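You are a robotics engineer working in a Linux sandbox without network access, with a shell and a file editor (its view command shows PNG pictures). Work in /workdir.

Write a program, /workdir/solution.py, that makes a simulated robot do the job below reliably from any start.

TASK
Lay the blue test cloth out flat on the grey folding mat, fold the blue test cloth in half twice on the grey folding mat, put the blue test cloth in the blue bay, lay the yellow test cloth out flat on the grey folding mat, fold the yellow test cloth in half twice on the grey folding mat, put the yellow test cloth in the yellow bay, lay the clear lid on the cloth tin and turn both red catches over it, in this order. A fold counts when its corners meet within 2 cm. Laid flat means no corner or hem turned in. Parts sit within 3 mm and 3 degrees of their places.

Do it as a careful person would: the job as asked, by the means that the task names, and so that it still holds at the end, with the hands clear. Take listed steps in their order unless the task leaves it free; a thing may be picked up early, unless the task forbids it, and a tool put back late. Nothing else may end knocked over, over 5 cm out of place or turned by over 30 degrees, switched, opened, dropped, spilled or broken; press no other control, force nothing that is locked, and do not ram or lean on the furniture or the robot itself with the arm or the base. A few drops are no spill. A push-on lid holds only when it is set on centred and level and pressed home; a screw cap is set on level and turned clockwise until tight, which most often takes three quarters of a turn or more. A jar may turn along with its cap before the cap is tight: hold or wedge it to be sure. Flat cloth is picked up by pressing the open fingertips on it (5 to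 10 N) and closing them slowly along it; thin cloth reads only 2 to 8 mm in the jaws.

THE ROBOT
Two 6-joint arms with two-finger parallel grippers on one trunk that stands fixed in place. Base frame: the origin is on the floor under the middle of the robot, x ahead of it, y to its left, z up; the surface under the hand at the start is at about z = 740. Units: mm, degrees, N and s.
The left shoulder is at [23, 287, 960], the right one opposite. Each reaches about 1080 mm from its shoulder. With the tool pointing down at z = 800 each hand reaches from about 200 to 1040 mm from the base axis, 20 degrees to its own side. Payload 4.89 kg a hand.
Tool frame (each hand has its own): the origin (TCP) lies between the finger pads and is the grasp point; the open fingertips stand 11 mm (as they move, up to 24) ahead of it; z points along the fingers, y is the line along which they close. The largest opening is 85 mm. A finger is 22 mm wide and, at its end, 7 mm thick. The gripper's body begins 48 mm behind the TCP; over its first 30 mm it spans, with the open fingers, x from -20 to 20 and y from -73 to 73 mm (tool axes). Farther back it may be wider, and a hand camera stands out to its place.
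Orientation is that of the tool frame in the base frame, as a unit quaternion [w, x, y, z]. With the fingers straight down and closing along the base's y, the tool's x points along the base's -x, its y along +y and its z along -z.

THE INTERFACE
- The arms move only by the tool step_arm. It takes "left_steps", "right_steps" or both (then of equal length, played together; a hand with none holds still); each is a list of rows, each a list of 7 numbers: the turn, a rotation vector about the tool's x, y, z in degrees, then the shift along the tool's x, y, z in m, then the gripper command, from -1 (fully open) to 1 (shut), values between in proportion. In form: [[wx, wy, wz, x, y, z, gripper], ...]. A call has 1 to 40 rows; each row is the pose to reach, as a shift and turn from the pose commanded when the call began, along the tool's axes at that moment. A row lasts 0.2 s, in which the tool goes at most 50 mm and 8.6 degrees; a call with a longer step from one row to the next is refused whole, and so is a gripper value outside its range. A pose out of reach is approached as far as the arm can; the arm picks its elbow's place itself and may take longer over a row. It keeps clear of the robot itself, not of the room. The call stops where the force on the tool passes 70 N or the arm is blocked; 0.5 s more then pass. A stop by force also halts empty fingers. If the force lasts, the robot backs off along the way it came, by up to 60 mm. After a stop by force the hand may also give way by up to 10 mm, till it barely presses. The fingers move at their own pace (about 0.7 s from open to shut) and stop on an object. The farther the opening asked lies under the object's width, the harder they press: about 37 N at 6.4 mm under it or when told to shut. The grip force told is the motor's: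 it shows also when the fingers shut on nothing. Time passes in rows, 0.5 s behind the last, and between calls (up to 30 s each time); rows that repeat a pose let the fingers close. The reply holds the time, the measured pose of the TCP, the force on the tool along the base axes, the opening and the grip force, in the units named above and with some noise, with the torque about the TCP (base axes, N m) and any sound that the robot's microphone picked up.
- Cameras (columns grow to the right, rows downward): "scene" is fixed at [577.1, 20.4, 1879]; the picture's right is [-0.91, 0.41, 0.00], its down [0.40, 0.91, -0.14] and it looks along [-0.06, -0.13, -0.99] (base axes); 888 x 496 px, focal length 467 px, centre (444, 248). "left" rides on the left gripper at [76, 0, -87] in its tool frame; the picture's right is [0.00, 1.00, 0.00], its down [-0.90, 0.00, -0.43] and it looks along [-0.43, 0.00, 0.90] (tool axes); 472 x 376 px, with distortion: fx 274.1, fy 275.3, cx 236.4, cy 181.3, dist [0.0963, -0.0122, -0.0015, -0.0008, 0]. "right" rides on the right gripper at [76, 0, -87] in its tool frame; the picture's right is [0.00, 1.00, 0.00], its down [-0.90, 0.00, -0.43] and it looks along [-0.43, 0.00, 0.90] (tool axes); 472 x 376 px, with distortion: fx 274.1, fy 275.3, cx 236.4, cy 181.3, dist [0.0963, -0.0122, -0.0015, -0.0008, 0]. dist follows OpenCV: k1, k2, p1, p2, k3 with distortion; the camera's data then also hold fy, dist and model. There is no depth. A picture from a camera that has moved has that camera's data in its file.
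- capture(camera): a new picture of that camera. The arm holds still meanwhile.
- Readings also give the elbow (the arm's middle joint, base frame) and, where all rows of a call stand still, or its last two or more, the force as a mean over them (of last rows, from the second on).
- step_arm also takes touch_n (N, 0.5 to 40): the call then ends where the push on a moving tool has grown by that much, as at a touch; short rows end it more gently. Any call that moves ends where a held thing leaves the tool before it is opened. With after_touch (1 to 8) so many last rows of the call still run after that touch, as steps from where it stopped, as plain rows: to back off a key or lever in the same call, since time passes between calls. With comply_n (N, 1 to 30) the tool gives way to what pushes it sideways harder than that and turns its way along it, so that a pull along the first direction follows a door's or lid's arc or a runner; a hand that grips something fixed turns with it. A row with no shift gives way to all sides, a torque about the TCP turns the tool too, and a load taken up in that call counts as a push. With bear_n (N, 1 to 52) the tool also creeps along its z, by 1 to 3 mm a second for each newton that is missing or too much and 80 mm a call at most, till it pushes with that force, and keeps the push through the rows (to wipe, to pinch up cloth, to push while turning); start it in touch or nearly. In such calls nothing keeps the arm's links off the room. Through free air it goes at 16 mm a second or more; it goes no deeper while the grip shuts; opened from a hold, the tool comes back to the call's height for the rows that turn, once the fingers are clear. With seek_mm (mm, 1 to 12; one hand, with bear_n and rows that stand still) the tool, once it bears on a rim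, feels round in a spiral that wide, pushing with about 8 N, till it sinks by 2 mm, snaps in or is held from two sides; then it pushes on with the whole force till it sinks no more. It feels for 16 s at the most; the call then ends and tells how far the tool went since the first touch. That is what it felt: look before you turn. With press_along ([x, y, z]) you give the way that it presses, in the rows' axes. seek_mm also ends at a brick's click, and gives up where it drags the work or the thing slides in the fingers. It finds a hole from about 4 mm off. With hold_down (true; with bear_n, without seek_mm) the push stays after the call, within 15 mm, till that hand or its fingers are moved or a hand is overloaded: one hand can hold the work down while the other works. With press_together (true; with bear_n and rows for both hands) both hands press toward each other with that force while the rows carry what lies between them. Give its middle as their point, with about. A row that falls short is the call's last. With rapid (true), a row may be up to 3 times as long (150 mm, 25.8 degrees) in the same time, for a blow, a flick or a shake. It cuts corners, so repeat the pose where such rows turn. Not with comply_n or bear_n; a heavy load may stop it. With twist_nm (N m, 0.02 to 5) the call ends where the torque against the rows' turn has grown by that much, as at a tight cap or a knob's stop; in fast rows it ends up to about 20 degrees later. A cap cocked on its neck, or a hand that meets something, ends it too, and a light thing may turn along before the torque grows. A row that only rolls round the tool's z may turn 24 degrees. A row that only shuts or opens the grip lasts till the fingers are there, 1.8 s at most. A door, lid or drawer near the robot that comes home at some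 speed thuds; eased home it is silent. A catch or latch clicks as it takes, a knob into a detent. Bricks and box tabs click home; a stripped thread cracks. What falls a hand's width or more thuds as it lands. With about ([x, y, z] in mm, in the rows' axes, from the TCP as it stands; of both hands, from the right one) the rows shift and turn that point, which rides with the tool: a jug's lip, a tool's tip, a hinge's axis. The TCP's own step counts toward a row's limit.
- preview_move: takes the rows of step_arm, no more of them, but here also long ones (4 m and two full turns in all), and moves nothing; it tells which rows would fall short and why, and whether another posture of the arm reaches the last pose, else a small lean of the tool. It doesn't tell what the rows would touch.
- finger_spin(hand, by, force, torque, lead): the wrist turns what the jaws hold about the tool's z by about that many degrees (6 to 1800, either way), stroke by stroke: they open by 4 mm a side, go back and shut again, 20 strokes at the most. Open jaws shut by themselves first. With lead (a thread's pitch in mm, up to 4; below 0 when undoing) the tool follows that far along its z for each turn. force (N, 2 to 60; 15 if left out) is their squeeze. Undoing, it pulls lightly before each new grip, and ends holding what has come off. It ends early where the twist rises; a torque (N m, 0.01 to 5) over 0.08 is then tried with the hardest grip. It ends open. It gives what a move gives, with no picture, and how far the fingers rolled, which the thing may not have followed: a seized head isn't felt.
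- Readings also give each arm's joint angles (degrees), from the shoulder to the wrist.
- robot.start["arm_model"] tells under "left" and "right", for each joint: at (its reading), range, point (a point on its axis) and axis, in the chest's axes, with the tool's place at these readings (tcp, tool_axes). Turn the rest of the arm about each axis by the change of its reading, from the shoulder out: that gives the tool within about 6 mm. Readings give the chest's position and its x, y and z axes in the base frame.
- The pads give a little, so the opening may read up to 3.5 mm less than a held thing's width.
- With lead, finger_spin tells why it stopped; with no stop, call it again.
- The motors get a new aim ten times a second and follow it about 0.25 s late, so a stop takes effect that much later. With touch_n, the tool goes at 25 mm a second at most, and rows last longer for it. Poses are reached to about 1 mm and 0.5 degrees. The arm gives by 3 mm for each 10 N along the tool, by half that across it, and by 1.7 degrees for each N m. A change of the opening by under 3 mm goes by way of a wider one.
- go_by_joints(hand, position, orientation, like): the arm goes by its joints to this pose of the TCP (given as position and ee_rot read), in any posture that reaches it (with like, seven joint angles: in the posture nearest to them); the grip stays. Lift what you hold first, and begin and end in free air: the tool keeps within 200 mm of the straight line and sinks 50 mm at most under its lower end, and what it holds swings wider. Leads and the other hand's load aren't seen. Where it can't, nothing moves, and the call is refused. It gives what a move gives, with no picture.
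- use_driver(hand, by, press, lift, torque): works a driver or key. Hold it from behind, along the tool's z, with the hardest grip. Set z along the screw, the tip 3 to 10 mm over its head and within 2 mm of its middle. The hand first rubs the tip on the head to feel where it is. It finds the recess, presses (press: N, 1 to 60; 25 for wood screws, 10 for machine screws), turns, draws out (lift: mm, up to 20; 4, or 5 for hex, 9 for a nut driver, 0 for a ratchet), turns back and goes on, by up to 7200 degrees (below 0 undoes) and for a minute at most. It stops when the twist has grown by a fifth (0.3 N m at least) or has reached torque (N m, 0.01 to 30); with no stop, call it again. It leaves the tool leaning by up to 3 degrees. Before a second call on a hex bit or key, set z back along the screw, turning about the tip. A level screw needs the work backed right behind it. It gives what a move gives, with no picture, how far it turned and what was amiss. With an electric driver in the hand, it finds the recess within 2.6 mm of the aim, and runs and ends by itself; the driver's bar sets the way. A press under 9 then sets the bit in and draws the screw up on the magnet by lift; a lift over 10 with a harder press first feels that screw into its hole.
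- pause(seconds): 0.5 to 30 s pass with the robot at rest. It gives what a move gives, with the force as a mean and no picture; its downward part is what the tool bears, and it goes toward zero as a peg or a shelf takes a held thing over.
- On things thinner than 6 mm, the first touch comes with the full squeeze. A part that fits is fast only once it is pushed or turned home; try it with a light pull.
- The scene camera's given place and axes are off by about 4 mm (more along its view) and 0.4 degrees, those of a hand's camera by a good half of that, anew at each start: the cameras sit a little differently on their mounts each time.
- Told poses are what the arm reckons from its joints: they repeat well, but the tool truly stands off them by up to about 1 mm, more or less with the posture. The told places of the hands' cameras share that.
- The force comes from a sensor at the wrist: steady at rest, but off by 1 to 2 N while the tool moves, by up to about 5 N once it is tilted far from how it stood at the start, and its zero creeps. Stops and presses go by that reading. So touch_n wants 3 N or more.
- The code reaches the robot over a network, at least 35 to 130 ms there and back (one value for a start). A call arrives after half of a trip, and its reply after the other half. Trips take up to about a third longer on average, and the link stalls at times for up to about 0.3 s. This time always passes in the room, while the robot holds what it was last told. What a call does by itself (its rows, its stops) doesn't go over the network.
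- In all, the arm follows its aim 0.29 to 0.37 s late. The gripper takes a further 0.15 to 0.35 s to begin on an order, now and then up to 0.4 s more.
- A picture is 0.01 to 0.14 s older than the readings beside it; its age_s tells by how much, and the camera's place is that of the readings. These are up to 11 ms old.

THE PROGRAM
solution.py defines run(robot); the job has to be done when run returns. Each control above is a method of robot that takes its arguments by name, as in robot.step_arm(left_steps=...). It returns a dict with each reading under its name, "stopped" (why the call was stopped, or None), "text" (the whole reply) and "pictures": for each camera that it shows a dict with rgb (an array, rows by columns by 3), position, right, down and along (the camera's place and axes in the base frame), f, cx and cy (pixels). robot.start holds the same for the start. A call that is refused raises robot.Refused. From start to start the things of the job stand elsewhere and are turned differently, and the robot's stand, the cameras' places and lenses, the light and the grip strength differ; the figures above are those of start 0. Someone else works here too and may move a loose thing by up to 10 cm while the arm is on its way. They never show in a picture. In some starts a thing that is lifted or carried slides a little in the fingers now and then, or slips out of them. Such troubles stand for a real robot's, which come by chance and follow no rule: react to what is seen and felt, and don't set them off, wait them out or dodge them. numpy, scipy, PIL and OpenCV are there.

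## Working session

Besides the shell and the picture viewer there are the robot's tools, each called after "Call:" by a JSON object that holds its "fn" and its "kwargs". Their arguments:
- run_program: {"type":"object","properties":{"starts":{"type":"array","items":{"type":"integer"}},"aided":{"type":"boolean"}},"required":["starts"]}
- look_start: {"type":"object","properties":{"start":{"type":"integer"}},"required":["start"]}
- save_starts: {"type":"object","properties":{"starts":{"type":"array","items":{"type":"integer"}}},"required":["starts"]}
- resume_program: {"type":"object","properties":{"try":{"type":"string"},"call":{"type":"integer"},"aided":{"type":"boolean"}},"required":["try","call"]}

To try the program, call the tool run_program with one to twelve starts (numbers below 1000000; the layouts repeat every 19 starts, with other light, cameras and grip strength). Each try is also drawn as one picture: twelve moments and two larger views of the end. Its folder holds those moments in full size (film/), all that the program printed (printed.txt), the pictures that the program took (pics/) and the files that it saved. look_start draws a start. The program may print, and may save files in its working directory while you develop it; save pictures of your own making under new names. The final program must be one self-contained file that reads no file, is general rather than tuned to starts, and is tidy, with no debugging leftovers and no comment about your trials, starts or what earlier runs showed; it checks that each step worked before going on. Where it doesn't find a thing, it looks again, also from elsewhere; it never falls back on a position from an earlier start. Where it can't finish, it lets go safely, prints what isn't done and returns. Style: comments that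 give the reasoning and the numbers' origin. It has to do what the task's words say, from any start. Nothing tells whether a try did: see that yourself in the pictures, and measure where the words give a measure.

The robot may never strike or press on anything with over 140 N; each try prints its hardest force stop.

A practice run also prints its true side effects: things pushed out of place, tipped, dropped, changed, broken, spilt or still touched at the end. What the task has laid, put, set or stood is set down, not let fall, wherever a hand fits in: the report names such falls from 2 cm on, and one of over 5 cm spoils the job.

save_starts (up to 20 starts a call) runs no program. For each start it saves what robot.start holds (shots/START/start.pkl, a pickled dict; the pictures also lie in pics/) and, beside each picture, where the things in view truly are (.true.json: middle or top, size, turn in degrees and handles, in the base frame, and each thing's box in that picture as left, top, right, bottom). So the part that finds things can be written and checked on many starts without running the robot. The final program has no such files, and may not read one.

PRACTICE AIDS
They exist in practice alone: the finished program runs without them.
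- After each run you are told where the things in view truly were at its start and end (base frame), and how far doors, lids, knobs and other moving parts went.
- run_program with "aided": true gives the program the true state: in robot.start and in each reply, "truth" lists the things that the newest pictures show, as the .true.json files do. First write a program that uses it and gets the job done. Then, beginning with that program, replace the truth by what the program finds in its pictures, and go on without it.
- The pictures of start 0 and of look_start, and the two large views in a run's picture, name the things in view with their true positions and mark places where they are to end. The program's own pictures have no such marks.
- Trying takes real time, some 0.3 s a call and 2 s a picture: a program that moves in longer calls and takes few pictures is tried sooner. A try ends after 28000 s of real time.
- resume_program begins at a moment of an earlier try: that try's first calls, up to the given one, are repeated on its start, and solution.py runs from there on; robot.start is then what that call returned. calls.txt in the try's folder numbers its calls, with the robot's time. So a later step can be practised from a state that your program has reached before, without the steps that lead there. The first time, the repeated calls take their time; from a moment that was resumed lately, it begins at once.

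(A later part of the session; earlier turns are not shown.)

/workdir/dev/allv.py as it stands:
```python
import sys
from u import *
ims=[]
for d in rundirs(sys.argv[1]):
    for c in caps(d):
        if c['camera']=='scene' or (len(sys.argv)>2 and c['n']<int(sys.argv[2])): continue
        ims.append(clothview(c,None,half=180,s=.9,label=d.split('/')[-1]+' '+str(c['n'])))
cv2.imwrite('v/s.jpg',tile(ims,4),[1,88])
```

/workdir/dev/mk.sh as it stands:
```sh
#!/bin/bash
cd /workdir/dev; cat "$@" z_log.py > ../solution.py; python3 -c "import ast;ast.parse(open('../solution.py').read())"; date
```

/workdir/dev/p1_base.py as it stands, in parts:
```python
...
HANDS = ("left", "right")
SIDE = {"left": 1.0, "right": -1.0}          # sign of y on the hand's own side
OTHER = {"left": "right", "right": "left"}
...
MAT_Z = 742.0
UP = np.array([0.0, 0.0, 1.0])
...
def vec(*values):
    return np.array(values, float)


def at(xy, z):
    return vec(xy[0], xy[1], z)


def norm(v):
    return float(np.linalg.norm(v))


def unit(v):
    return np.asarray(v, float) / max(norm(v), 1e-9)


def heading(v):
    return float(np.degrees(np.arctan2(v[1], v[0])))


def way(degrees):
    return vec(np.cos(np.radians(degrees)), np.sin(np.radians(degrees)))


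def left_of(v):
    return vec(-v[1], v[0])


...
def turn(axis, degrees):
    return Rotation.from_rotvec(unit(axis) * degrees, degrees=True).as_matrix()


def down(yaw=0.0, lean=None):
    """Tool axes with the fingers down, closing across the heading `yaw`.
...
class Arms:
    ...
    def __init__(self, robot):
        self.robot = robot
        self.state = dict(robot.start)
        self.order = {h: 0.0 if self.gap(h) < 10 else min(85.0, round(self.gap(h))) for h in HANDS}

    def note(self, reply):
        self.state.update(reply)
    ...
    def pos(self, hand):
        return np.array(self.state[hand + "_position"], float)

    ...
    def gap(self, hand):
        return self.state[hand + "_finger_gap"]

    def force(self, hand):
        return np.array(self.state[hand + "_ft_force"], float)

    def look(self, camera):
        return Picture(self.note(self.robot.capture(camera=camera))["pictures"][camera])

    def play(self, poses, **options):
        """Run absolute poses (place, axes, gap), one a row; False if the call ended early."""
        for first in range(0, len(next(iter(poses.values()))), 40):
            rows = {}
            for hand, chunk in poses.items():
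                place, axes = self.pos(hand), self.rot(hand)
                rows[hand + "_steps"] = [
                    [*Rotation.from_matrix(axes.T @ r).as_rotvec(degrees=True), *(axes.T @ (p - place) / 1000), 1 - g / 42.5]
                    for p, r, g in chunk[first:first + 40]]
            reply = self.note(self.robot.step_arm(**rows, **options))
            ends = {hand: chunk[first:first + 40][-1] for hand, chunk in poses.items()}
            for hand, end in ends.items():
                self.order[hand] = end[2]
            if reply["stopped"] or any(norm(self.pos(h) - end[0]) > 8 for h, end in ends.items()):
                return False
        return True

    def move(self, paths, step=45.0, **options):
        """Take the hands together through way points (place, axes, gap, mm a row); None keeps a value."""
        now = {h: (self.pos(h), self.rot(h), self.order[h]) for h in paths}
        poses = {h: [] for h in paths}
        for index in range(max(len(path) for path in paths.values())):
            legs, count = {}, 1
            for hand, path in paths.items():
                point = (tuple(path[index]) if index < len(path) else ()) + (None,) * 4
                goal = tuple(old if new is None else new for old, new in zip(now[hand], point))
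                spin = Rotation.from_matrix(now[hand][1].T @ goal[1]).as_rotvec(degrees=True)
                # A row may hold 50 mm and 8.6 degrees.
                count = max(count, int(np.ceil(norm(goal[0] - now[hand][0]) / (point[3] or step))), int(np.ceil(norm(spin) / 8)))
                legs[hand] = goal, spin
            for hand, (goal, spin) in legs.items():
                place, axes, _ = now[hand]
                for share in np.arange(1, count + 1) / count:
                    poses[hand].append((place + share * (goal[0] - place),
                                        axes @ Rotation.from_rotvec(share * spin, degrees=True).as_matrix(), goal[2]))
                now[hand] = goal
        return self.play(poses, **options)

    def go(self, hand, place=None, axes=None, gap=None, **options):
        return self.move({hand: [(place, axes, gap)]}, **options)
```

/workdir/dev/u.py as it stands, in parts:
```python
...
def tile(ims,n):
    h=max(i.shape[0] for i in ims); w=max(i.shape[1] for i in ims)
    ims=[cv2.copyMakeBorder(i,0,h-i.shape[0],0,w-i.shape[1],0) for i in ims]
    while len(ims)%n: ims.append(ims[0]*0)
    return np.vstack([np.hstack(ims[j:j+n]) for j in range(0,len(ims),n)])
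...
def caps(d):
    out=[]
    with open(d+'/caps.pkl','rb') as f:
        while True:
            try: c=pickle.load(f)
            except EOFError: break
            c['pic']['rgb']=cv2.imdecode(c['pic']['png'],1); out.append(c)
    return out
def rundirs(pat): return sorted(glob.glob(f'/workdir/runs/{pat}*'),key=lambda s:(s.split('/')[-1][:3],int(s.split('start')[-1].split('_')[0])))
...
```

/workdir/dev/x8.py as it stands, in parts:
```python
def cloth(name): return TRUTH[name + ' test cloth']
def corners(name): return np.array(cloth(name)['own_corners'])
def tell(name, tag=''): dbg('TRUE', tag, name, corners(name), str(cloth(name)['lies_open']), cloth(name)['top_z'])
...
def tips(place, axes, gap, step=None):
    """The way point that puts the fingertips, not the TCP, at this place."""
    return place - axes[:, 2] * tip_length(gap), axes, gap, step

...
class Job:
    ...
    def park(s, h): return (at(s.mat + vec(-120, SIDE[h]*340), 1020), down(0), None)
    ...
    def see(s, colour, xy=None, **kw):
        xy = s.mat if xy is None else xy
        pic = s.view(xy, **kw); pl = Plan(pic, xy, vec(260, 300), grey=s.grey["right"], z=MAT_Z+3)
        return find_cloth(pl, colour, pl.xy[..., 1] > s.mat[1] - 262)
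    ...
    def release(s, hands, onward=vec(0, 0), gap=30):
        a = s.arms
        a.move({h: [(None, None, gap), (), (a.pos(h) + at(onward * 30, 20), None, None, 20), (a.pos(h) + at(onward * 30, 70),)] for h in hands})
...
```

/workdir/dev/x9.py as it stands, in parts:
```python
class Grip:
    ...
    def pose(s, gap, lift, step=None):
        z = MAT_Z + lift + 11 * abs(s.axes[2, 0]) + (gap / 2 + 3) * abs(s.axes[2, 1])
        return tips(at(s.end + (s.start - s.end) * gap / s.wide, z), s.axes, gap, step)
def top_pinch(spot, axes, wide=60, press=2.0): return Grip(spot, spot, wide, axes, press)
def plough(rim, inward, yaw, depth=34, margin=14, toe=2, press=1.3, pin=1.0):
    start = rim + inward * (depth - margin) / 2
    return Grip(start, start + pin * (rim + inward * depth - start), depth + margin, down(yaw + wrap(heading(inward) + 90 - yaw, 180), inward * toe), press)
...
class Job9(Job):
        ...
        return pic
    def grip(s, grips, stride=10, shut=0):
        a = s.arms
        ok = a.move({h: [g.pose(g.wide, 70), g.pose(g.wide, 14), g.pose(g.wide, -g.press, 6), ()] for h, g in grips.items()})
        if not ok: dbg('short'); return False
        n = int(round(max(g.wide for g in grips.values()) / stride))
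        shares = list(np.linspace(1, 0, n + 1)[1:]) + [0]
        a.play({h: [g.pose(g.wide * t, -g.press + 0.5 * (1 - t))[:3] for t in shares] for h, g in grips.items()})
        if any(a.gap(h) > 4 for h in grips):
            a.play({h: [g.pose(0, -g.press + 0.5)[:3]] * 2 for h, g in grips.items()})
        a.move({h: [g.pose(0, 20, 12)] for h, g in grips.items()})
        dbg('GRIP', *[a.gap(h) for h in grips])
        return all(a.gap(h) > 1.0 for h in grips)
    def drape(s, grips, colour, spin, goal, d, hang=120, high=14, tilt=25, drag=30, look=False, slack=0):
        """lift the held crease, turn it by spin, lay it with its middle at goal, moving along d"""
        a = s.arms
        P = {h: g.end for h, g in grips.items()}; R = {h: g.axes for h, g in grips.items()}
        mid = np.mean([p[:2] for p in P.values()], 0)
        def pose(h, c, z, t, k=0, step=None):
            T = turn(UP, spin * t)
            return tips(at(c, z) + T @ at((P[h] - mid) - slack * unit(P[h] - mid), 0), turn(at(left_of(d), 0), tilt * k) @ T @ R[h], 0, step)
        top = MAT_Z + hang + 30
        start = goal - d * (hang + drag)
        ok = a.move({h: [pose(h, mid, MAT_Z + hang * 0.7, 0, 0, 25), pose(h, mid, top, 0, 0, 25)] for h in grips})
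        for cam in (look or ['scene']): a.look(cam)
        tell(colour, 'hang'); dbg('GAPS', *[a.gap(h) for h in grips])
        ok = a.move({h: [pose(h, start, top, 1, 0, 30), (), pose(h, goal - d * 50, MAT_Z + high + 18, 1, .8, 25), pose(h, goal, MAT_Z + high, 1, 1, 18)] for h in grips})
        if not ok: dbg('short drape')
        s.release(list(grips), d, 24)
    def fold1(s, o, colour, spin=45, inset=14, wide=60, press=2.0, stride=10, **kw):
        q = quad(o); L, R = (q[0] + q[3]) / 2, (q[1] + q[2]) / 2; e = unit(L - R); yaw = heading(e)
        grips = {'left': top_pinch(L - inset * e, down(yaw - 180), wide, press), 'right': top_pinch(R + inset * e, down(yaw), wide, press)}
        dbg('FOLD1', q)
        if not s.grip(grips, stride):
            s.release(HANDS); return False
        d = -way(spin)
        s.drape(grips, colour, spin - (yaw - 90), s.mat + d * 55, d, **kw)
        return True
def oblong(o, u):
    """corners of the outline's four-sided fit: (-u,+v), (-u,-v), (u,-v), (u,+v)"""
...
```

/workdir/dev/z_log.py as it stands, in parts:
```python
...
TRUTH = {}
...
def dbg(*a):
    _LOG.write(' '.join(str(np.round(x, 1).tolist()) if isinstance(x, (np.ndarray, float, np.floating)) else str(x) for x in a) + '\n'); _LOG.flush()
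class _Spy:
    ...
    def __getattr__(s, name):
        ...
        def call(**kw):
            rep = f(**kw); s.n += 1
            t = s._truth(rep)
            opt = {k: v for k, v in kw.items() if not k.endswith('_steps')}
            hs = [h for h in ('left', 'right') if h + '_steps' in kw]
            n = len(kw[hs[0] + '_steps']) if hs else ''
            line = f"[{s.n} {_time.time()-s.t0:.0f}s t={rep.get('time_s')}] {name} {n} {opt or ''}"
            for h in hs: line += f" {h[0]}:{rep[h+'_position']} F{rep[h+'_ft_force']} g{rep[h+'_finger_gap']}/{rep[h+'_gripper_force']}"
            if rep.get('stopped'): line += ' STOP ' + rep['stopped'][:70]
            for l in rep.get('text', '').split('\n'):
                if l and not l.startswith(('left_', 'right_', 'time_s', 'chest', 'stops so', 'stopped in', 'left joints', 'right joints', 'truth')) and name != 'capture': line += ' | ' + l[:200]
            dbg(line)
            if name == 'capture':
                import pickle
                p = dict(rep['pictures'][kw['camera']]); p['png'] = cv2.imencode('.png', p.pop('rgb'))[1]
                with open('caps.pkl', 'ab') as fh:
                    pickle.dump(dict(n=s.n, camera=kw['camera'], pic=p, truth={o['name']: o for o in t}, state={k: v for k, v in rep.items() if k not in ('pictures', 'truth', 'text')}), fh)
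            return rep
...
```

View /workdir/dev/v/s.jpg

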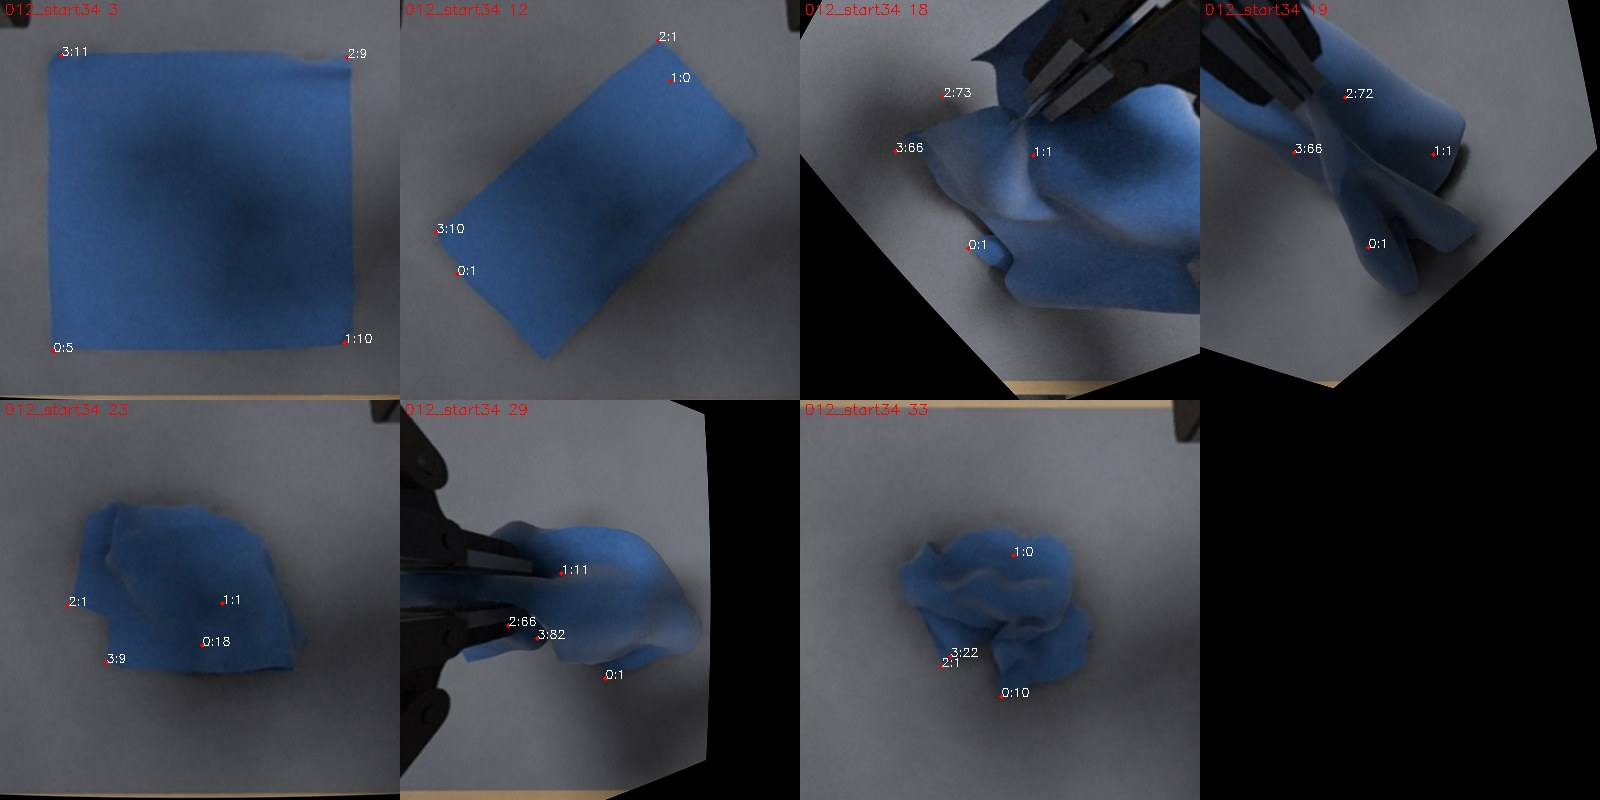

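```bash
cd /workdir/dev; python3 - <<'EOF'
s=open('x9.py').read()
s=s.replace('''        z = MAT_Z + lift + 11 * abs(s.axes[2, 0]) + (gap / 2 + 3) * abs(s.axes[2, 1])
        return tips(at(s.end + (s.start - s.end) * gap / s.wide, z), s.axes, gap, step)''','''        r = s.rot(gap)
        z = MAT_Z + lift + 11 * abs(r[2, 0]) + (gap / 2 + 3) * abs(r[2, 1])
        return tips(at(s.end + (s.start - s.end) * gap / s.wide, z), r, gap, step)
    more = 0
    def rot(s, gap):
        return turn(at(left_of(s.start - s.end), 0), s.more * (1 - gap / s.wide) ** 2) @ s.axes if s.more else s.axes''')
s=s.replace("R = {h: g.axes for h, g in grips.items()}","R = {h: g.rot(0) for h, g in grips.items()}")
s=s.replace('''        grips = {'left': top_pinch(L - inset * e, down(yaw - 180), wide, press), 'right': top_pinch(R + inset * e, down(yaw), wide, press)}''','''        grips = {'left': plough(L, -e, 0, depth), 'right': plough(R, e, 0, depth)}''')
s=s.replace("spin=45, inset=14, wide=60, press=2.0, stride=10,","spin=45, depth=28, stride=12,")
s=s.replace("hang=120","hang=137")
open('x9.py','w').write(s)
EOF
cat > e9.py <<'EOF'
def run(robot):
    j = Job9(robot); a = j.arms
    a.look('right')
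    colour = min(('blue', 'yellow'), key=lambda c: norm(np.array(cloth(c)['centre'][:2]) - j.mat) if c + ' test cloth' in TRUTH else 999)
    o = j.see(colour); tell(colour, 'it')
    j.fold1(o, colour, spin=45, look=['right'])
    o = j.see(colour); tell(colour, 'fold1')
    q = oblong(o, way(45)); R, L = (q[0] + q[1]) / 2, (q[3] + q[2]) / 2
    e = unit(L - R); yaw = heading(e)
    dbg('FOLD2', q, L, R)
    grips = {'left': plough(L, -e, -45, depth=36, toe=4), 'right': plough(R, e, -45, depth=28, toe=4)}
    for g in grips.values(): g.more = 8
    if j.grip(grips, 12):
        j.drape(grips, colour, 90 - yaw, j.mat + vec(50, 0), vec(1, 0), look=HANDS)
    else: j.release(HANDS)
    o = j.see(colour); tell(colour, 'fold2')
EOF
./mk.sh p1_base.py p2_see.py x8.py x9.py e9.py
```

```text
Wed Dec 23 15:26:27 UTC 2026
```

Call:
{"fn": "resume_program", "kwargs": {"try": "009_start34", "call": 46, "aided": true}}

```text
start 34: the program ran to its end; ended at 140 s after 16 calls; force stops 0; side effects: none; picture: runs/013_start34/film.png
truly, at the start (base frame, mm): blue test cloth middle [859.0, 57.0, 754.0], its own corners [[763.0, 61.0, 741.0], [733.0, 14.0, 741.0], [908.0, -65.0, 764.0], [946.0, 132.0, 745.0]], 40% lying open; grey folding mat top [545.0, -82.0, 742.0], turned -90.0 degrees; blue bay top [500.0, -442.0, 744.0], turned -90.0 degrees; yellow test cloth middle [898.0, -245.0, 754.0], its own corners [[877.0, -188.0, 740.0], [816.0, -260.0, 754.0], [954.0, -347.0, 741.0], [977.0, -232.0, 741.0]], 28% lying open; yellow bay top [680.0, -442.0, 744.0], turned -90.0 degrees; clear tin lid middle [650.0, 274.0, 757.0], turned -84.0 degrees; front turn catch middle [398.0, -438.0, 800.0], turned to -0.0 degrees (shut 0.0, open 90.0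); cloth tin middle [590.0, -442.0, 765.0], turned -90.0 degrees; back turn catch middle [782.0, -438.0, 800.0], turned to 0.0 degrees (shut 0.0, open 90.0)
truly, at the end (base frame, mm): blue test cloth middle [543.0, -61.0, 747.0], its own corners [[445.0, 72.0, 756.0], [421.0, -184.0, 752.0], [660.0, -197.0, 744.0], [648.0, 69.0, 752.0]], 82% lying open; grey folding mat top [545.0, -82.0, 742.0], turned -90.0 degrees; blue bay top [500.0, -442.0, 744.0], turned -90.0 degrees; yellow test cloth middle [898.0, -245.0, 754.0], its own corners [[877.0, -188.0, 740.0], [816.0, -260.0, 754.0], [954.0, -347.0, 741.0], [977.0, -232.0, 741.0]], 28% lying open; yellow bay top [680.0, -442.0, 744.0], turned -90.0 degrees; clear tin lid middle [650.0, 274.0, 757.0], turned -84.0 degrees
truly, parts that move: front turn catch turns from 0 (shut) to 90 (open) degrees: -0 at the start, -0 to -0 on the way, -0 at the end; back turn catch turns from 0 (shut) to 90 (open) degrees: 0 at the start, 0 to 0 on the way, 0 at the end
```

```bash
cd /workdir; for d in runs/013*; do cut -c1-290 $d/log.txt | tail -n +4; done; cd dev; rm -f v/s.jpg; python3 allv.py 013 4
```

```text
TRUE it blue [[404.0, 67.0, 747.0], [412.0, -195.0, 752.0], [668.0, -198.0, 751.0], [670.0, 60.0, 753.0]] 1.0 758.0
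FOLD1 [[405.0, 69.7], [407.0, -203.4], [669.1, -199.5], [674.7, 73.2]]
[4 8s t=118.8] step_arm 13  l:[537.9, 65.1, 765.3] F[0.0, -0.3, 4.8] g42.1/0.1 r:[538.4, -195.1, 765.2] F[-0.4, -0.6, -0.2] g42.3/0.1
[5 20s t=121.1] step_arm 5  l:[539.5, 45.6, 767.7] F[-0.6, 5.8, 9.3] g9.9/20.8 r:[537.7, -174.2, 767.0] F[-3.7, -5.1, 12.9] g1.2/0.5
[6 28s t=123.0] step_arm 2  l:[539.2, 44.7, 767.5] F[-3.5, 10.1, 16.8] g9.9/20.6 r:[537.7, -174.3, 766.6] F[-23.3, -7.7, 63.6] g0.0/16.8
[7 34s t=124.2] step_arm 2  l:[539.5, 42.6, 774.8] F[0.0, 0.4, 0.5] g2.1/3.5 r:[538.4, -174.2, 776.0] F[-0.1, -0.1, -0.6] g0.0/16.6 STOP stopped in row 2 (right hand): the held thing left the tool; the comma
GRIP 2.1 0.0
[8 41s t=126.6] step_arm 5  l:[539.1, 42.8, 845.2] F[-0.1, 0.5, 0.1] g29.9/0.1 r:[538.1, -174.6, 846.8] F[0.0, -0.4, -0.7] g29.9/0.0
[9 44s t=128.7] step_arm 7  l:[424.9, 257.6, 1020.6] F[-0.7, 0.3, 0.2] g29.9/0.2 r:[557.0, -81.9, 1103.1] F[-0.8, -0.3, -0.6] g85.1/0.0
[10 45s t=None] capture  {'camera': 'right'}
TRUE fold1 blue [[429.0, 75.0, 755.0], [418.0, -186.0, 752.0], [662.0, -197.0, 746.0], [657.0, 68.0, 753.0]] 0.88 767.0
FOLD2 [[407.1, -185.6], [672.4, -190.4], [669.1, 61.2], [417.4, 62.3]] [543.3, 61.7] [539.7, -188.0]
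[11 52s t=132.2] step_arm 13  l:[543.1, 53.6, 766.5] F[-0.6, 1.8, 10.8] g50.8/1.2 r:[538.8, -180.4, 765.6] F[-0.2, 0.2, 2.2] g42.3/0.1
[12 60s t=133.9] step_arm 5  l:[542.1, 33.7, 766.9] F[-4.7, 12.4, 15.9] g2.1/20.3 r:[539.8, -165.5, 766.2] F[-0.4, -0.8, 1.4] g0.0/16.9
[13 65s t=135.0] step_arm 2  l:[542.7, 29.0, 781.1] F[-0.4, 0.4, 0.4] g2.1/20.8 r:[540.2, -165.2, 785.3] F[-1.1, 0.5, 0.3] g0.0/16.9
GRIP 2.1 0.0
[14 72s t=137.3] step_arm 5  l:[543.1, 28.6, 851.6] F[-0.3, 0.5, 0.5] g29.9/0.1 r:[540.2, -165.4, 855.5] F[0.0, 0.3, -0.6] g29.9/0.0
[15 75s t=139.5] step_arm 7  l:[425.8, 257.9, 1020.5] F[-0.3, 1.1, 0.4] g29.9/0.0 r:[557.1, -82.7, 1103.5] F[0.0, -0.3, -1.1] g84.9/0.0
[16 76s t=None] capture  {'camera': 'right'}
TRUE fold2 blue [[445.0, 72.0, 756.0], [421.0, -184.0, 752.0], [660.0, -197.0, 744.0], [648.0, 69.0, 752.0]] 0.82 773.0
```

View /workdir/dev/v/s.jpg

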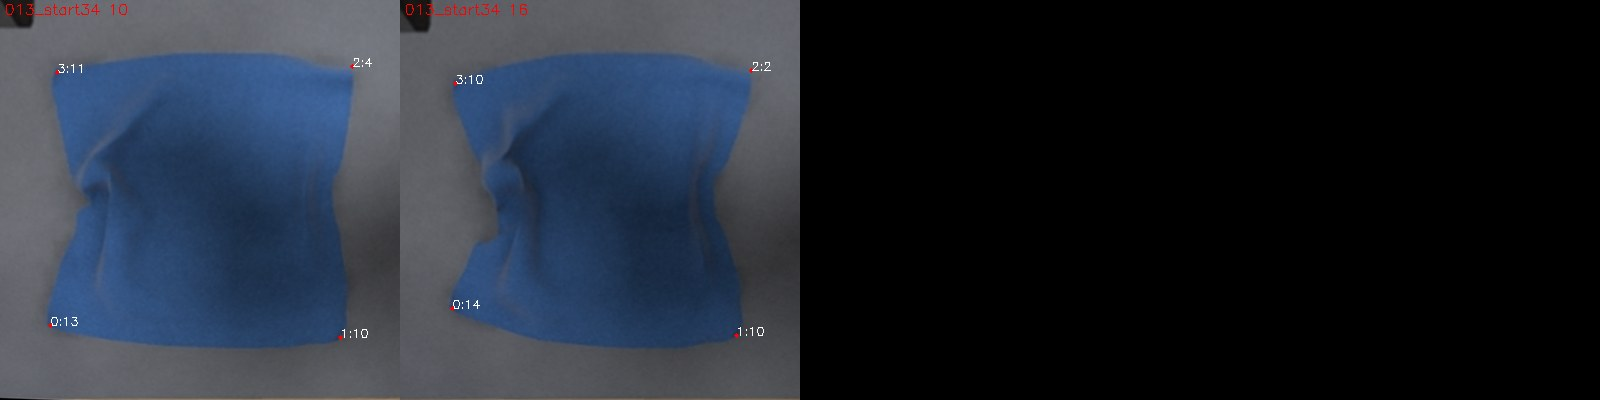

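```bash
cd /workdir/dev; cat > e9.py <<'EOF'
def run(robot):
    j = Job9(robot); a = j.arms
    a.look('right')
    colour = 'blue'; oc = corners(colour); c = oc[:, :2].mean(0)
    def close(h, p, yaw, lean):
        axes = down(yaw, way(yaw) * lean); along = axes @ vec(-.43, 0, .9)
        cam = at(p, 745) - unit(along) * 175 - way(yaw) * 0
        a.move({h: [(cam - axes @ vec(76, 0, -87) + UP * 12, axes, 85)]}); a.look(h)
    for p in oc:
        h = 'left' if p[1] > c[1] else 'right'
        a.move({OTHER[h]: [j.park(OTHER[h])]})
        close(h, p[:2], -SIDE[h] * 60, 30)
        a.go(h, a.pos(h) + UP * 60)
EOF
./mk.sh p1_base.py p2_see.py x8.py x9.py e9.py
cat > raw.py <<'EOF'
import sys
from u import *
ims=[]; sel=[int(x) for x in sys.argv[2:]]
for d in rundirs(sys.argv[1]):
    for c in caps(d):
        if sel and c['n'] not in sel: continue
        im=c['pic']['rgb'][:,:,::-1].astype(np.float32); im=np.clip(im*200/np.percentile(im,98),0,255).astype(np.uint8).copy()
        cv2.putText(im,str(c['n'])+c['camera'],(4,14),0,.5,(0,0,255),1); ims.append(im)
cv2.imwrite('v/s.jpg',tile(ims,3),[1,88])
EOF
```

```text
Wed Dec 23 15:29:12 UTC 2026
```

Call:
{"fn": "resume_program", "kwargs": {"try": "009_start24", "call": 47, "aided": true}}

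```text
start 24: the program ran to its end; ended at 117 s after 2 calls; force stops 0; side effects: none; picture: runs/014_start24/film.png
truly, at the start (base frame, mm): blue test cloth middle [875.0, 34.0, 754.0], its own corners [[784.0, 32.0, 741.0], [775.0, -30.0, 741.0], [936.0, -93.0, 746.0], [994.0, 109.0, 748.0]], 40% lying open; grey folding mat top [545.0, -82.0, 742.0], turned -90.0 degrees; blue bay top [500.0, -442.0, 744.0], turned -90.0 degrees; yellow test cloth middle [836.0, -211.0, 755.0], its own corners [[810.0, -181.0, 741.0], [755.0, -236.0, 756.0], [874.0, -329.0, 741.0], [922.0, -182.0, 741.0]], 32% lying open; yellow bay top [680.0, -442.0, 744.0], turned -90.0 degrees; clear tin lid middle [616.0, 320.0, 757.0], turned -86.0 degrees; cloth tin middle [590.0, -442.0, 765.0], turned -90.0 degrees; front turn catch middle [398.0, -438.0, 800.0], turned to -0.0 degrees (shut 0.0, open 90.0); back turn catch middle [782.0, -438.0, 800.0], turned to 0.0 degrees (shut 0.0, open 90.0)
truly, at the end (base frame, mm): blue test cloth middle [534.0, -73.0, 743.0], its own corners [[401.0, -211.0, 743.0], [666.0, -196.0, 749.0], [671.0, 66.0, 744.0], [405.0, 52.0, 760.0]], 100% lying open; grey folding mat top [545.0, -82.0, 742.0], turned -90.0 degrees; blue bay top [500.0, -442.0, 744.0], turned -90.0 degrees; yellow test cloth middle [836.0, -211.0, 755.0], its own corners [[811.0, -181.0, 741.0], [755.0, -235.0, 755.0], [874.0, -329.0, 741.0], [922.0, -182.0, 741.0]], 32% lying open; yellow bay top [680.0, -442.0, 744.0], turned -90.0 degrees; clear tin lid middle [616.0, 320.0, 757.0], turned -86.0 degrees
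truly, parts that move: front turn catch turns from 0 (shut) to 90 (open) degrees: -0 at the start, -0 to -0 on the way, -0 at the end; back turn catch turns from 0 (shut) to 90 (open) degrees: 0 at the start, 0 to 0 on the way, 0 at the end
EXC 9, in close
    cam = at(p, 745) - unit(along) * 175 - way(yaw) * 0
          ~~~~~~~~~~~~~~~~~~~~~~~~~~~~~~~^~~~~~~~~~~~~~
ValueError: operands could not be broadcast together with shapes (3,) (2,)
```

```bash
cd /workdir/dev; rm -f v/s.jpg; python3 raw.py 014
```

```text
(no output)
```

View /workdir/dev/v/s.jpg

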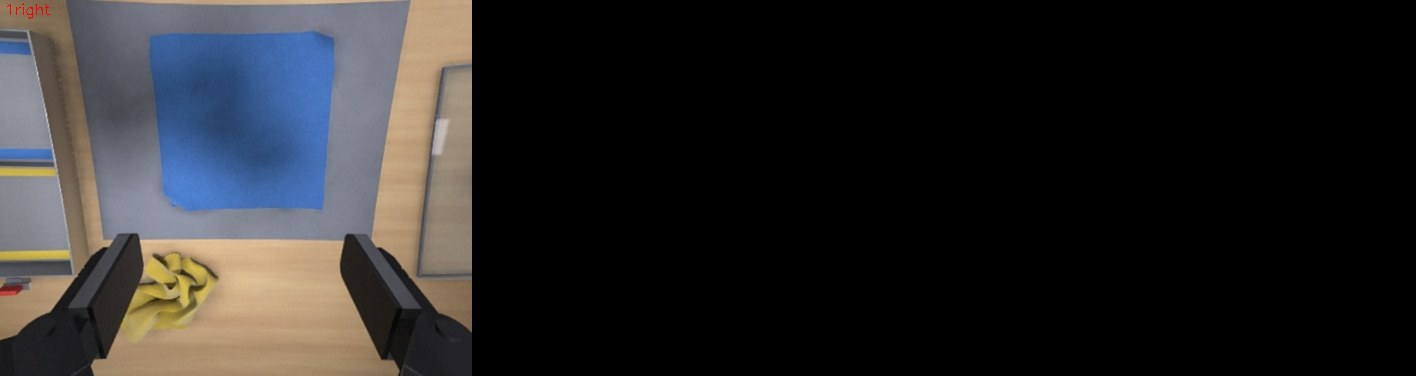

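```bash
cd /workdir/dev; sed -i 's/ - way(yaw) \* 0//' e9.py; ./mk.sh p1_base.py p2_see.py x8.py x9.py e9.py
```

```text
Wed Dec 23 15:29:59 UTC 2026
```

Call:
{"fn": "resume_program", "kwargs": {"try": "009_start24", "call": 47, "aided": true}}

```text
start 24: the program ran to its end; ended at 136 s after 17 calls; force stops 0; side effects: none; picture: runs/015_start24/film.png
truly, at the start (base frame, mm): blue test cloth middle [875.0, 34.0, 754.0], its own corners [[784.0, 32.0, 741.0], [775.0, -30.0, 741.0], [936.0, -93.0, 746.0], [994.0, 109.0, 748.0]], 40% lying open; grey folding mat top [545.0, -82.0, 742.0], turned -90.0 degrees; blue bay top [500.0, -442.0, 744.0], turned -90.0 degrees; yellow test cloth middle [836.0, -211.0, 755.0], its own corners [[810.0, -181.0, 741.0], [755.0, -236.0, 756.0], [874.0, -329.0, 741.0], [922.0, -182.0, 741.0]], 32% lying open; yellow bay top [680.0, -442.0, 744.0], turned -90.0 degrees; clear tin lid middle [616.0, 320.0, 757.0], turned -86.0 degrees; cloth tin middle [590.0, -442.0, 765.0], turned -90.0 degrees; front turn catch middle [398.0, -438.0, 800.0], turned to -0.0 degrees (shut 0.0, open 90.0); back turn catch middle [782.0, -438.0, 800.0], turned to 0.0 degrees (shut 0.0, open 90.0)
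truly, at the end (base frame, mm): blue test cloth middle [534.0, -73.0, 743.0], its own corners [[401.0, -211.0, 743.0], [666.0, -196.0, 749.0], [671.0, 66.0, 744.0], [405.0, 52.0, 760.0]], 100% lying open; grey folding mat top [545.0, -82.0, 742.0], turned -90.0 degrees; blue bay top [500.0, -442.0, 744.0], turned -90.0 degrees; yellow test cloth middle [836.0, -211.0, 755.0], its own corners [[811.0, -181.0, 741.0], [755.0, -235.0, 755.0], [874.0, -329.0, 741.0], [922.0, -182.0, 741.0]], 32% lying open; yellow bay top [680.0, -442.0, 744.0], turned -90.0 degrees; clear tin lid middle [616.0, 320.0, 757.0], turned -86.0 degrees; front turn catch middle [398.0, -438.0, 800.0], turned to -0.0 degrees (shut 0.0, open 90.0); cloth tin middle [590.0, -442.0, 765.0], turned -90.0 degrees; back turn catch middle [782.0, -438.0, 800.0], turned to 0.0 degrees (shut 0.0, open 90.0)
truly, parts that move: front turn catch turns from 0 (shut) to 90 (open) degrees: -0 at the start, -0 to -0 on the way, -0 at the end; back turn catch turns from 0 (shut) to 90 (open) degrees: 0 at the start, 0 to 0 on the way, 0 at the end
```

```bash
cd /workdir/dev; rm -f v/s.jpg; python3 - <<'EOF'
from u import *
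ims=[]
for c in caps(rundirs('015')[0])[1:]:
    im=c['pic']['rgb'][:,:,::-1].astype(np.float32); im=np.clip(im*220/np.percentile(im,98),0,255).astype(np.uint8)
    ims.append(cv2.resize(im[80:280,136:336],None,fx=2,fy=2,interpolation=cv2.INTER_CUBIC))
cv2.imwrite('v/s.jpg',tile(ims,4),[1,90])
EOF
```

```text
(no output)
```

View /workdir/dev/v/s.jpg

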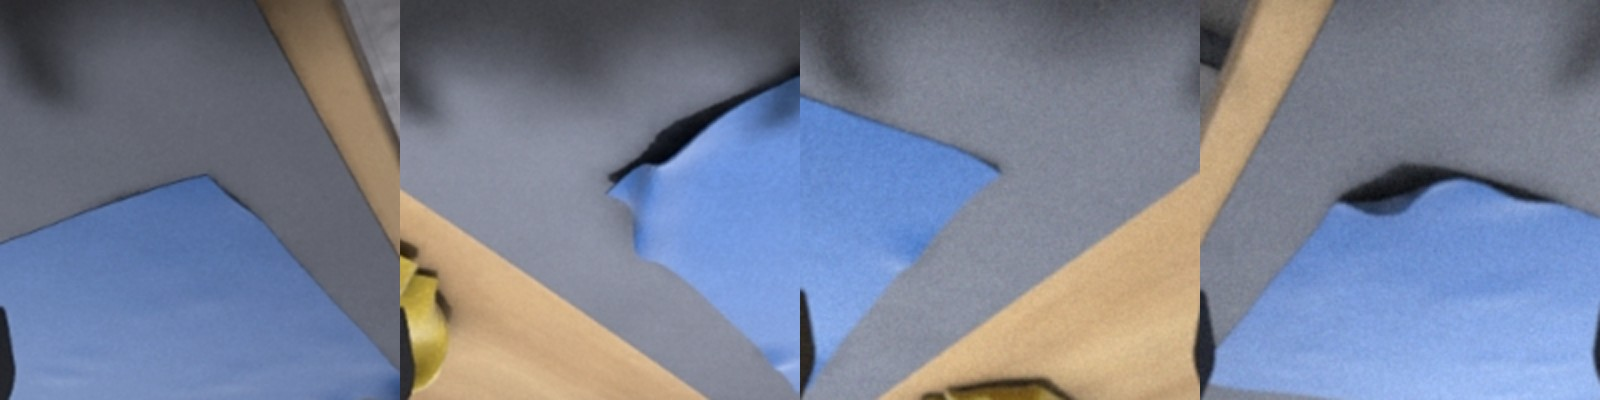

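```bash
cd /workdir/dev; python3 - <<'EOF'
s=open('p1_base.py').read()
s=s.replace('''        self.order = {h: 0.0 if self.gap(h) < 10 else min(85.0, round(self.gap(h))) for h in HANDS}
''','''        self.order = {h: 0.0 if self.gap(h) < 10 else min(85.0, round(self.gap(h))) for h in HANDS}
        self.aim = {h: None for h in HANDS}
''')
s=s.replace('''    def play(self, poses, **options):
        """Run absolute poses (place, axes, gap), one a row; False if the call ended early."""
''','''    def origin(self, hand, pressed):
        """The pose that rows count from. A hand that presses stands off its aim, so the aim is used then."""
        return self.aim[hand] if pressed and self.aim[hand] else (self.pos(hand), self.rot(hand))

    def play(self, poses, pressed=False, **options):
        """Run absolute poses (place, axes, gap), one a row; False if the call ended early."""
''')
s=s.replace("place, axes = self.pos(hand), self.rot(hand)\n                rows","place, axes = self.origin(hand, pressed)\n                rows")
s=s.replace('''            for hand, end in ends.items():
                self.order[hand] = end[2]
            if reply["stopped"] or any(norm(self.pos(h) - end[0]) > 8 for h, end in ends.items()):
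                return False
''','''            done = not reply["stopped"] and all(norm(self.pos(h) - end[0]) < 10 for h, end in ends.items())
            for hand, end in ends.items():
                self.order[hand], self.aim[hand] = end[2], end[:2] if done else None
            if not done:
                return False
''')
s=s.replace("def move(self, paths, step=45.0, **options):","def move(self, paths, step=45.0, pressed=False, **options):")
s=s.replace("now = {h: (self.pos(h), self.rot(h), self.order[h]) for h in paths}","now = {h: (*self.origin(h, pressed), self.order[h]) for h in paths}")
s=s.replace("return self.play(poses, **options)","return self.play(poses, pressed, **options)")
open('p1_base.py','w').write(s)
s=open('z_log.py').read()
s=s.replace("F{rep[h+'_ft_force']} g","F{rep[h+'_ft_force']} T{rep[h+'_ft_torque'][:2]} g")
open('z_log.py','w').write(s)
s=open('x9.py').read()
s=s.replace('''    def grip(s, grips''','''    def touch(s, grips, force=6.0):
        """Set the open fingertips down; sets each grip's press so that it bears with that force."""
        a = s.arms
        if not a.move({h: [g.pose(g.wide, 70), g.pose(g.wide, 12), ()] for h, g in grips.items()}): dbg('short'); return False
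        zero = {h: a.force(h)[2] for h in grips}
        for g in grips.values(): g.press = 1.5
        for k in range(4):
            if not a.move({h: [g.pose(g.wide, -g.press, 7), (), ()] for h, g in grips.items()}, pressed=k > 0): return False
            felt = {h: a.force(h)[2] - zero[h] for h in grips}
            for h, g in grips.items(): g.press += 2.0 if felt[h] < 1 else (force - felt[h]) / 3.0
            if min(felt.values()) >= 1: break
        dbg('PRESS', *[g.press for g in grips.values()])
        return True
    def grip(s, grips''')
open('x9.py','w').write(s)
EOF
cat > e9.py <<'EOF'
def run(robot):
    j = Job9(robot); a = j.arms
    a.look('right'); colour = 'blue'
    for W, F, stride, mode in [(60, 6, 6, 'lag'), (85, 7, 5, 'bear'), (60, 7, 8, 'bear'), (60, 3, 6, 'lag'), (80, 6, 5, 'lag'), (60, 6, 8, 'flow'), (60, 6, 8, 'pin'), (44, 6, 8, 'lag')]:
        oc = corners(colour)[:, :2]; oc = oc[np.argsort(oc[:, 1])]
        R, L = oc[:2].mean(0), oc[2:].mean(0); e = unit(L - R); yaw = heading(e)
        before = corners(colour)
        grips = {'left': top_pinch(L - 18 * e, down(yaw - 180), W), 'right': top_pinch(R + 18 * e, down(yaw), W)}
        if mode == 'pin':
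            for g in grips.values(): g.end = g.start + left_of(e) * W / 2
        j.touch(grips, F)
        gs = np.arange(W, 19, -stride); 
        def sweep(gs):
            if mode == 'bear':
                a.move({h: [g.pose(gs[0], -g.press)] for h, g in grips.items()}, pressed=True)
                a.play({h: [g.pose(gs[0], -g.press)[:2] + (x,) for x in gs[1:]] for h, g in grips.items()}, pressed=True, bear_n=F)
            else:
                wob = lambda i: at(e * (1.5 * (i % 2)), 0) if mode == 'flow' else 0
                a.play({h: [(g.pose(l, -g.press)[0] + wob(i), g.axes, x) for i, (l, x) in enumerate(zip(gs, list(gs[1:]) + [gs[-1]]))] for h, g in grips.items()}, pressed=True)
        sweep(gs)
        a.look('scene'); d = corners(colour) - before; o = np.argsort(before[:, 1] + 0.3 * before[:, 0])
        dbg('RES', W, F, stride, mode, 'ideal', (W - gs[-1]) / 2, 'moved', d[o, 0], a.gap('left'), a.gap('right'))
        a.move({h: [g.pose(gs[-1], -g.press)] for h, g in grips.items()})
        back = list(np.arange(gs[-1], 64, 8))
        a.play({h: [(g.pose(l, -g.press + .5)[0] + at(e * 1.5 * (i % 2), 0), g.axes, x) for i, (l, x) in enumerate(zip([back[0]] + back, back + [back[-1]]))] for h, g in grips.items()}, pressed=True)
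        a.move({h: [g.pose(back[-1], 40)] for h, g in grips.items()})
        a.look('scene'); dbg('BACK', (corners(colour) - before)[o, 0], cloth(colour)['top_z'])
EOF
./mk.sh p1_base.py p2_see.py x8.py x9.py e9.py
```

```text
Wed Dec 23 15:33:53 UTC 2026
```

Call:
{"fn": "resume_program", "kwargs": {"try": "009_start24", "call": 47, "aided": true}}

```text
start 24: the program ran to its end; ended at 205 s after 67 calls; force stops 0; side effects: none; picture: runs/016_start24/film.png
truly, at the start (base frame, mm): blue test cloth middle [875.0, 34.0, 754.0], its own corners [[784.0, 32.0, 741.0], [775.0, -30.0, 741.0], [936.0, -93.0, 746.0], [994.0, 109.0, 748.0]], 40% lying open; grey folding mat top [545.0, -82.0, 742.0], turned -90.0 degrees; blue bay top [500.0, -442.0, 744.0], turned -90.0 degrees; yellow test cloth middle [836.0, -211.0, 755.0], its own corners [[810.0, -181.0, 741.0], [755.0, -236.0, 756.0], [874.0, -329.0, 741.0], [922.0, -182.0, 741.0]], 32% lying open; yellow bay top [680.0, -442.0, 744.0], turned -90.0 degrees; clear tin lid middle [616.0, 320.0, 757.0], turned -86.0 degrees; cloth tin middle [590.0, -442.0, 765.0], turned -90.0 degrees; front turn catch middle [398.0, -438.0, 800.0], turned to -0.0 degrees (shut 0.0, open 90.0); back turn catch middle [782.0, -438.0, 800.0], turned to 0.0 degrees (shut 0.0, open 90.0)
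truly, at the end (base frame, mm): blue test cloth middle [543.0, -73.0, 748.0], its own corners [[495.0, -215.0, 743.0], [634.0, -180.0, 752.0], [608.0, 67.0, 745.0], [449.0, 35.0, 760.0]], 57% lying open; grey folding mat top [545.0, -82.0, 742.0], turned -90.0 degrees; blue bay top [500.0, -442.0, 744.0], turned -90.0 degrees; yellow test cloth middle [836.0, -211.0, 755.0], its own corners [[811.0, -181.0, 741.0], [755.0, -235.0, 755.0], [874.0, -329.0, 741.0], [922.0, -182.0, 741.0]], 32% lying open; yellow bay top [680.0, -442.0, 744.0], turned -90.0 degrees; clear tin lid middle [616.0, 320.0, 757.0], turned -86.0 degrees; cloth tin middle [590.0, -442.0, 765.0], turned -90.0 degrees; back turn catch middle [782.0, -438.0, 800.0], turned to 0.0 degrees (shut 0.0, open 90.0)
truly, parts that move: front turn catch turns from 0 (shut) to 90 (open) degrees: -0 at the start, -0 to -0 on the way, -0 at the end; back turn catch turns from 0 (shut) to 90 (open) degrees: 0 at the start, 0 to 0 on the way, 0 at the end
```

```bash
cd /workdir; grep -B2 -E "RES" runs/016*/log.txt | grep -v -E "capture|^--" | cut -c1-270; grep -E "BACK|PRESS|Error" runs/016*/log.txt
```

```text
[2 5s t=120.2] step_arm 15  l:[538.1, 41.3, 773.6] F[-0.1, 0.5, -0.1] T[-0.06, -0.02] g60.0/0.0 r:[533.5, -186.4, 773.4] F[-0.1, 0.3, 0.5] T[-0.04, 0.0] g60.4/0.0
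[3 10s t=121.7] step_arm 4  l:[537.9, 41.3, 762.2] F[0.8, 0.6, 4.7] T[0.09, -0.02] g60.0/0.1 r:[533.4, -185.2, 762.0] F[-1.1, 0.5, 5.1] T[-0.04, 0.04] g60.4/0.6
PRESS 1.9 2.0
[4 21s t=124.4] step_arm 7  l:[537.9, 40.5, 767.2] F[0.5, -1.5, 6.4] T[0.0, 0.0] g22.4/1.1 r:[533.7, -185.0, 767.1] F[-1.4, 0.3, 6.6] T[-0.1, 0.0] g23.6/2.7
RES 60 6 6 lag ideal 18.0 moved [18.0, -6.0, 13.0, -19.0] 22.4 23.6
[10 42s t=129.9] step_arm 4  l:[534.8, 41.5, 765.2] F[0.1, 0.0, -0.1] T[-0.01, 0.03] g85.2/0.0 r:[540.1, -186.0, 765.9] F[-0.1, 0.6, 0.1] T[-0.08, 0.0] g85.2/0.0
[11 46s t=131.6] step_arm 5  l:[535.9, 41.9, 753.9] F[-0.4, -0.4, 4.6] T[0.05, 0.05] g85.2/0.9 r:[539.1, -185.9, 753.9] F[0.3, 0.3, 4.2] T[-0.08, 0.0] g85.2/0.2
PRESS 2.3 2.5
[13 60s t=135.1] step_arm 13 {'bear_n': 7} l:[536.6, 41.3, 762.5] F[-0.6, 0.2, 3.1] T[0.01, -0.01] g59.2/1.9 r:[539.1, -186.0, 762.1] F[-0.1, 0.1, 0.5] T[-0.03, 0.02] g60.4/0.2 STOP stopped in row 5 (right hand): the held thing left the tool; the comma
RES 85 7 5 bear ideal 32.5 moved [14.0, -10.0, 10.0, -5.0] 59.2 60.4
[19 86s t=141.3] step_arm 4  l:[532.1, 40.3, 773.2] F[-0.2, 0.2, -0.1] T[-0.04, -0.01] g60.4/0.1 r:[544.5, -186.9, 773.2] F[0.1, 0.2, 0.1] T[-0.03, 0.03] g60.4/0.1
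[20 91s t=142.8] step_arm 4  l:[531.3, 41.3, 762.1] F[-1.1, -0.6, 3.4] T[0.03, -0.1] g60.8/0.4 r:[543.9, -186.7, 762.1] F[-1.3, -1.4, 6.3] T[-0.07, 0.01] g60.8/1.4
PRESS 2.7 1.8
[22 111s t=147.2] step_arm 5 {'bear_n': 7} l:[531.8, 40.8, 767.6] F[1.4, 0.9, 6.6] T[-0.05, 0.07] g18.0/3.2 r:[544.2, -186.1, 767.2] F[-4.9, -1.6, 16.1] T[-0.08, 0.05] g18.8/2.9
RES 60 7 8 bear ideal 20.0 moved [11.0, -12.0, 19.0, -9.0] 18.0 18.8
[28 143s t=154.1] step_arm 5  l:[538.2, 42.8, 773.5] F[0.3, -0.2, -0.2] T[0.02, 0.06] g59.6/0.1 r:[542.8, -184.2, 773.1] F[-0.2, 0.1, 0.1] T[0.0, -0.01] g60.4/0.0
[29 148s t=155.6] step_arm 4  l:[537.2, 42.5, 762.2] F[-0.6, 0.1, 5.5] T[0.08, 0.15] g59.6/1.3 r:[543.4, -184.0, 762.3] F[0.1, -0.4, 4.9] T[0.0, -0.16] g60.8/1.1
PRESS 0.6 0.9
[30 163s t=158.3] step_arm 7  l:[537.3, 42.1, 767.2] F[-0.3, -2.9, 5.4] T[0.13, 0.09] g23.6/2.1 r:[544.3, -183.9, 767.6] F[3.2, 0.6, 3.8] T[-0.01, -0.1] g23.6/2.0
RES 60 3 6 lag ideal 18.0 moved [10.0, -4.0, 7.0, -14.0] 23.6 23.6
[36 188s t=164.3] step_arm 4  l:[534.3, 42.3, 767.6] F[-0.1, 0.2, 0.5] T[-0.02, -0.01] g80.4/0.0 r:[544.6, -186.7, 766.9] F[0.0, 0.0, -0.1] T[0.01, 0.02] g80.0/0.1
[37 193s t=165.8] step_arm 4  l:[535.8, 42.4, 755.9] F[-1.5, -0.4, 5.7] T[0.17, 0.07] g80.4/1.1 r:[544.2, -186.6, 756.0] F[-0.3, -0.1, 4.2] T[-0.01, 0.11] g80.4/0.8
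PRESS 1.8 2.1
[38 202s t=167.6] step_arm 13  l:[536.2, 41.4, 762.3] F[-1.8, 0.6, 4.6] T[0.0, 0.01] g59.2/1.7 r:[543.8, -186.5, 761.3] F[-5.2, -0.8, 18.9] T[-0.06, 0.22] g62.0/7.1 STOP stopped in row 4 (right hand): the held thing left the tool; the comma
RES 80 6 5 lag ideal 30.0 moved [7.0, -3.0, 11.0, -4.0] 59.2 62.0
[44 231s t=175.0] step_arm 5  l:[532.3, 40.1, 773.5] F[-0.1, -0.3, 0.2] T[0.04, 0.01] g59.6/0.1 r:[551.5, -184.7, 773.7] F[-0.2, -0.1, -0.2] T[0.04, -0.01] g60.0/0.1
[45 236s t=176.5] step_arm 4  l:[531.1, 40.0, 762.1] F[-0.7, 1.9, 6.8] T[0.18, 0.12] g60.0/0.9 r:[552.1, -184.6, 762.0] F[-1.4, -0.4, 5.1] T[-0.01, 0.08] g60.4/1.4
PRESS 1.3 1.7
[46 247s t=178.8] step_arm 6  l:[532.2, 40.4, 767.7] F[0.9, -1.7, 4.0] T[0.05, -0.1] g18.8/1.2 r:[552.9, -183.6, 767.1] F[-1.9, -2.2, 8.1] T[-0.06, 0.05] g20.4/3.0
RES 60 6 8 flow ideal 20.0 moved [14.0, -13.0, 15.0, -1.0] 18.8 20.4
[52 274s t=185.5] step_arm 5  l:[527.1, 37.5, 774.5] F[-0.6, -0.3, -0.1] T[0.04, -0.07] g60.0/0.0 r:[549.0, -186.0, 774.1] F[0.0, 0.5, -0.3] T[-0.06, 0.0] g60.4/0.1
[53 278s t=187.2] step_arm 5  l:[527.7, 37.4, 762.1] F[-1.5, 0.6, 7.1] T[0.09, -0.13] g60.4/2.1 r:[551.1, -185.7, 761.8] F[-0.6, -0.1, 4.6] T[-0.06, 0.08] g60.8/0.4
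PRESS 1.1 1.9
[54 290s t=189.8] step_arm 6  l:[509.3, 34.8, 767.8] F[3.9, 0.7, 5.8] T[0.05, -0.18] g19.2/2.8 r:[532.8, -187.9, 767.3] F[4.4, 1.4, 6.7] T[-0.03, -0.08] g18.0/1.7
RES 60 6 8 pin ideal 20.0 moved [1.0, -22.0, 4.0, -8.0] 19.2 18.0
[60 322s t=196.9] step_arm 5  l:[526.9, 37.6, 776.1] F[-0.3, -0.6, -0.2] T[0.08, -0.03] g44.0/0.2 r:[555.5, -180.6, 777.9] F[-0.8, 0.5, 4.2] T[0.02, 0.11] g44.4/0.5
[61 331s t=198.8] step_arm 5  l:[526.9, 37.5, 765.1] F[-0.9, 0.5, 5.3] T[0.09, 0.04] g44.0/0.9 r:[555.6, -180.7, 764.6] F[-1.0, 0.9, 10.7] T[-0.05, 0.14] g44.8/1.4
PRESS 1.7 1.3
[62 345s t=201.1] step_arm 4  l:[526.6, 36.7, 767.6] F[-2.7, 0.6, 5.7] T[-0.03, 0.08] g18.8/1.9 r:[555.0, -180.9, 767.2] F[-3.3, -0.1, 11.0] T[-0.01, 0.13] g19.6/3.8
RES 44 6 8 lag ideal 12.0 moved [11.0, -6.0, 4.0, -2.0] 18.8 19.6
PRESS 1.9 2.0
BACK [18.0, -6.0, 11.0, -17.0] 759.0
PRESS 2.3 2.5
BACK [26.0, -15.0, 12.0, -21.0] 774.0
PRESS 2.7 1.8
BACK [5.0, -9.0, 17.0, -4.0] 762.0
PRESS 0.6 0.9
BACK [8.0, -4.0, 5.0, -10.0] 762.0
PRESS 1.8 2.1
BACK [27.0, -10.0, 9.0, -18.0] 773.0
PRESS 1.3 1.7
BACK [2.0, -5.0, -8.0, -1.0] 775.0
PRESS 1.1 1.9
BACK [1.0, 10.0, 6.0, -8.0] 776.0
PRESS 1.7 1.3
BACK [7.0, 7.0, -8.0, 16.0] 774.0
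```

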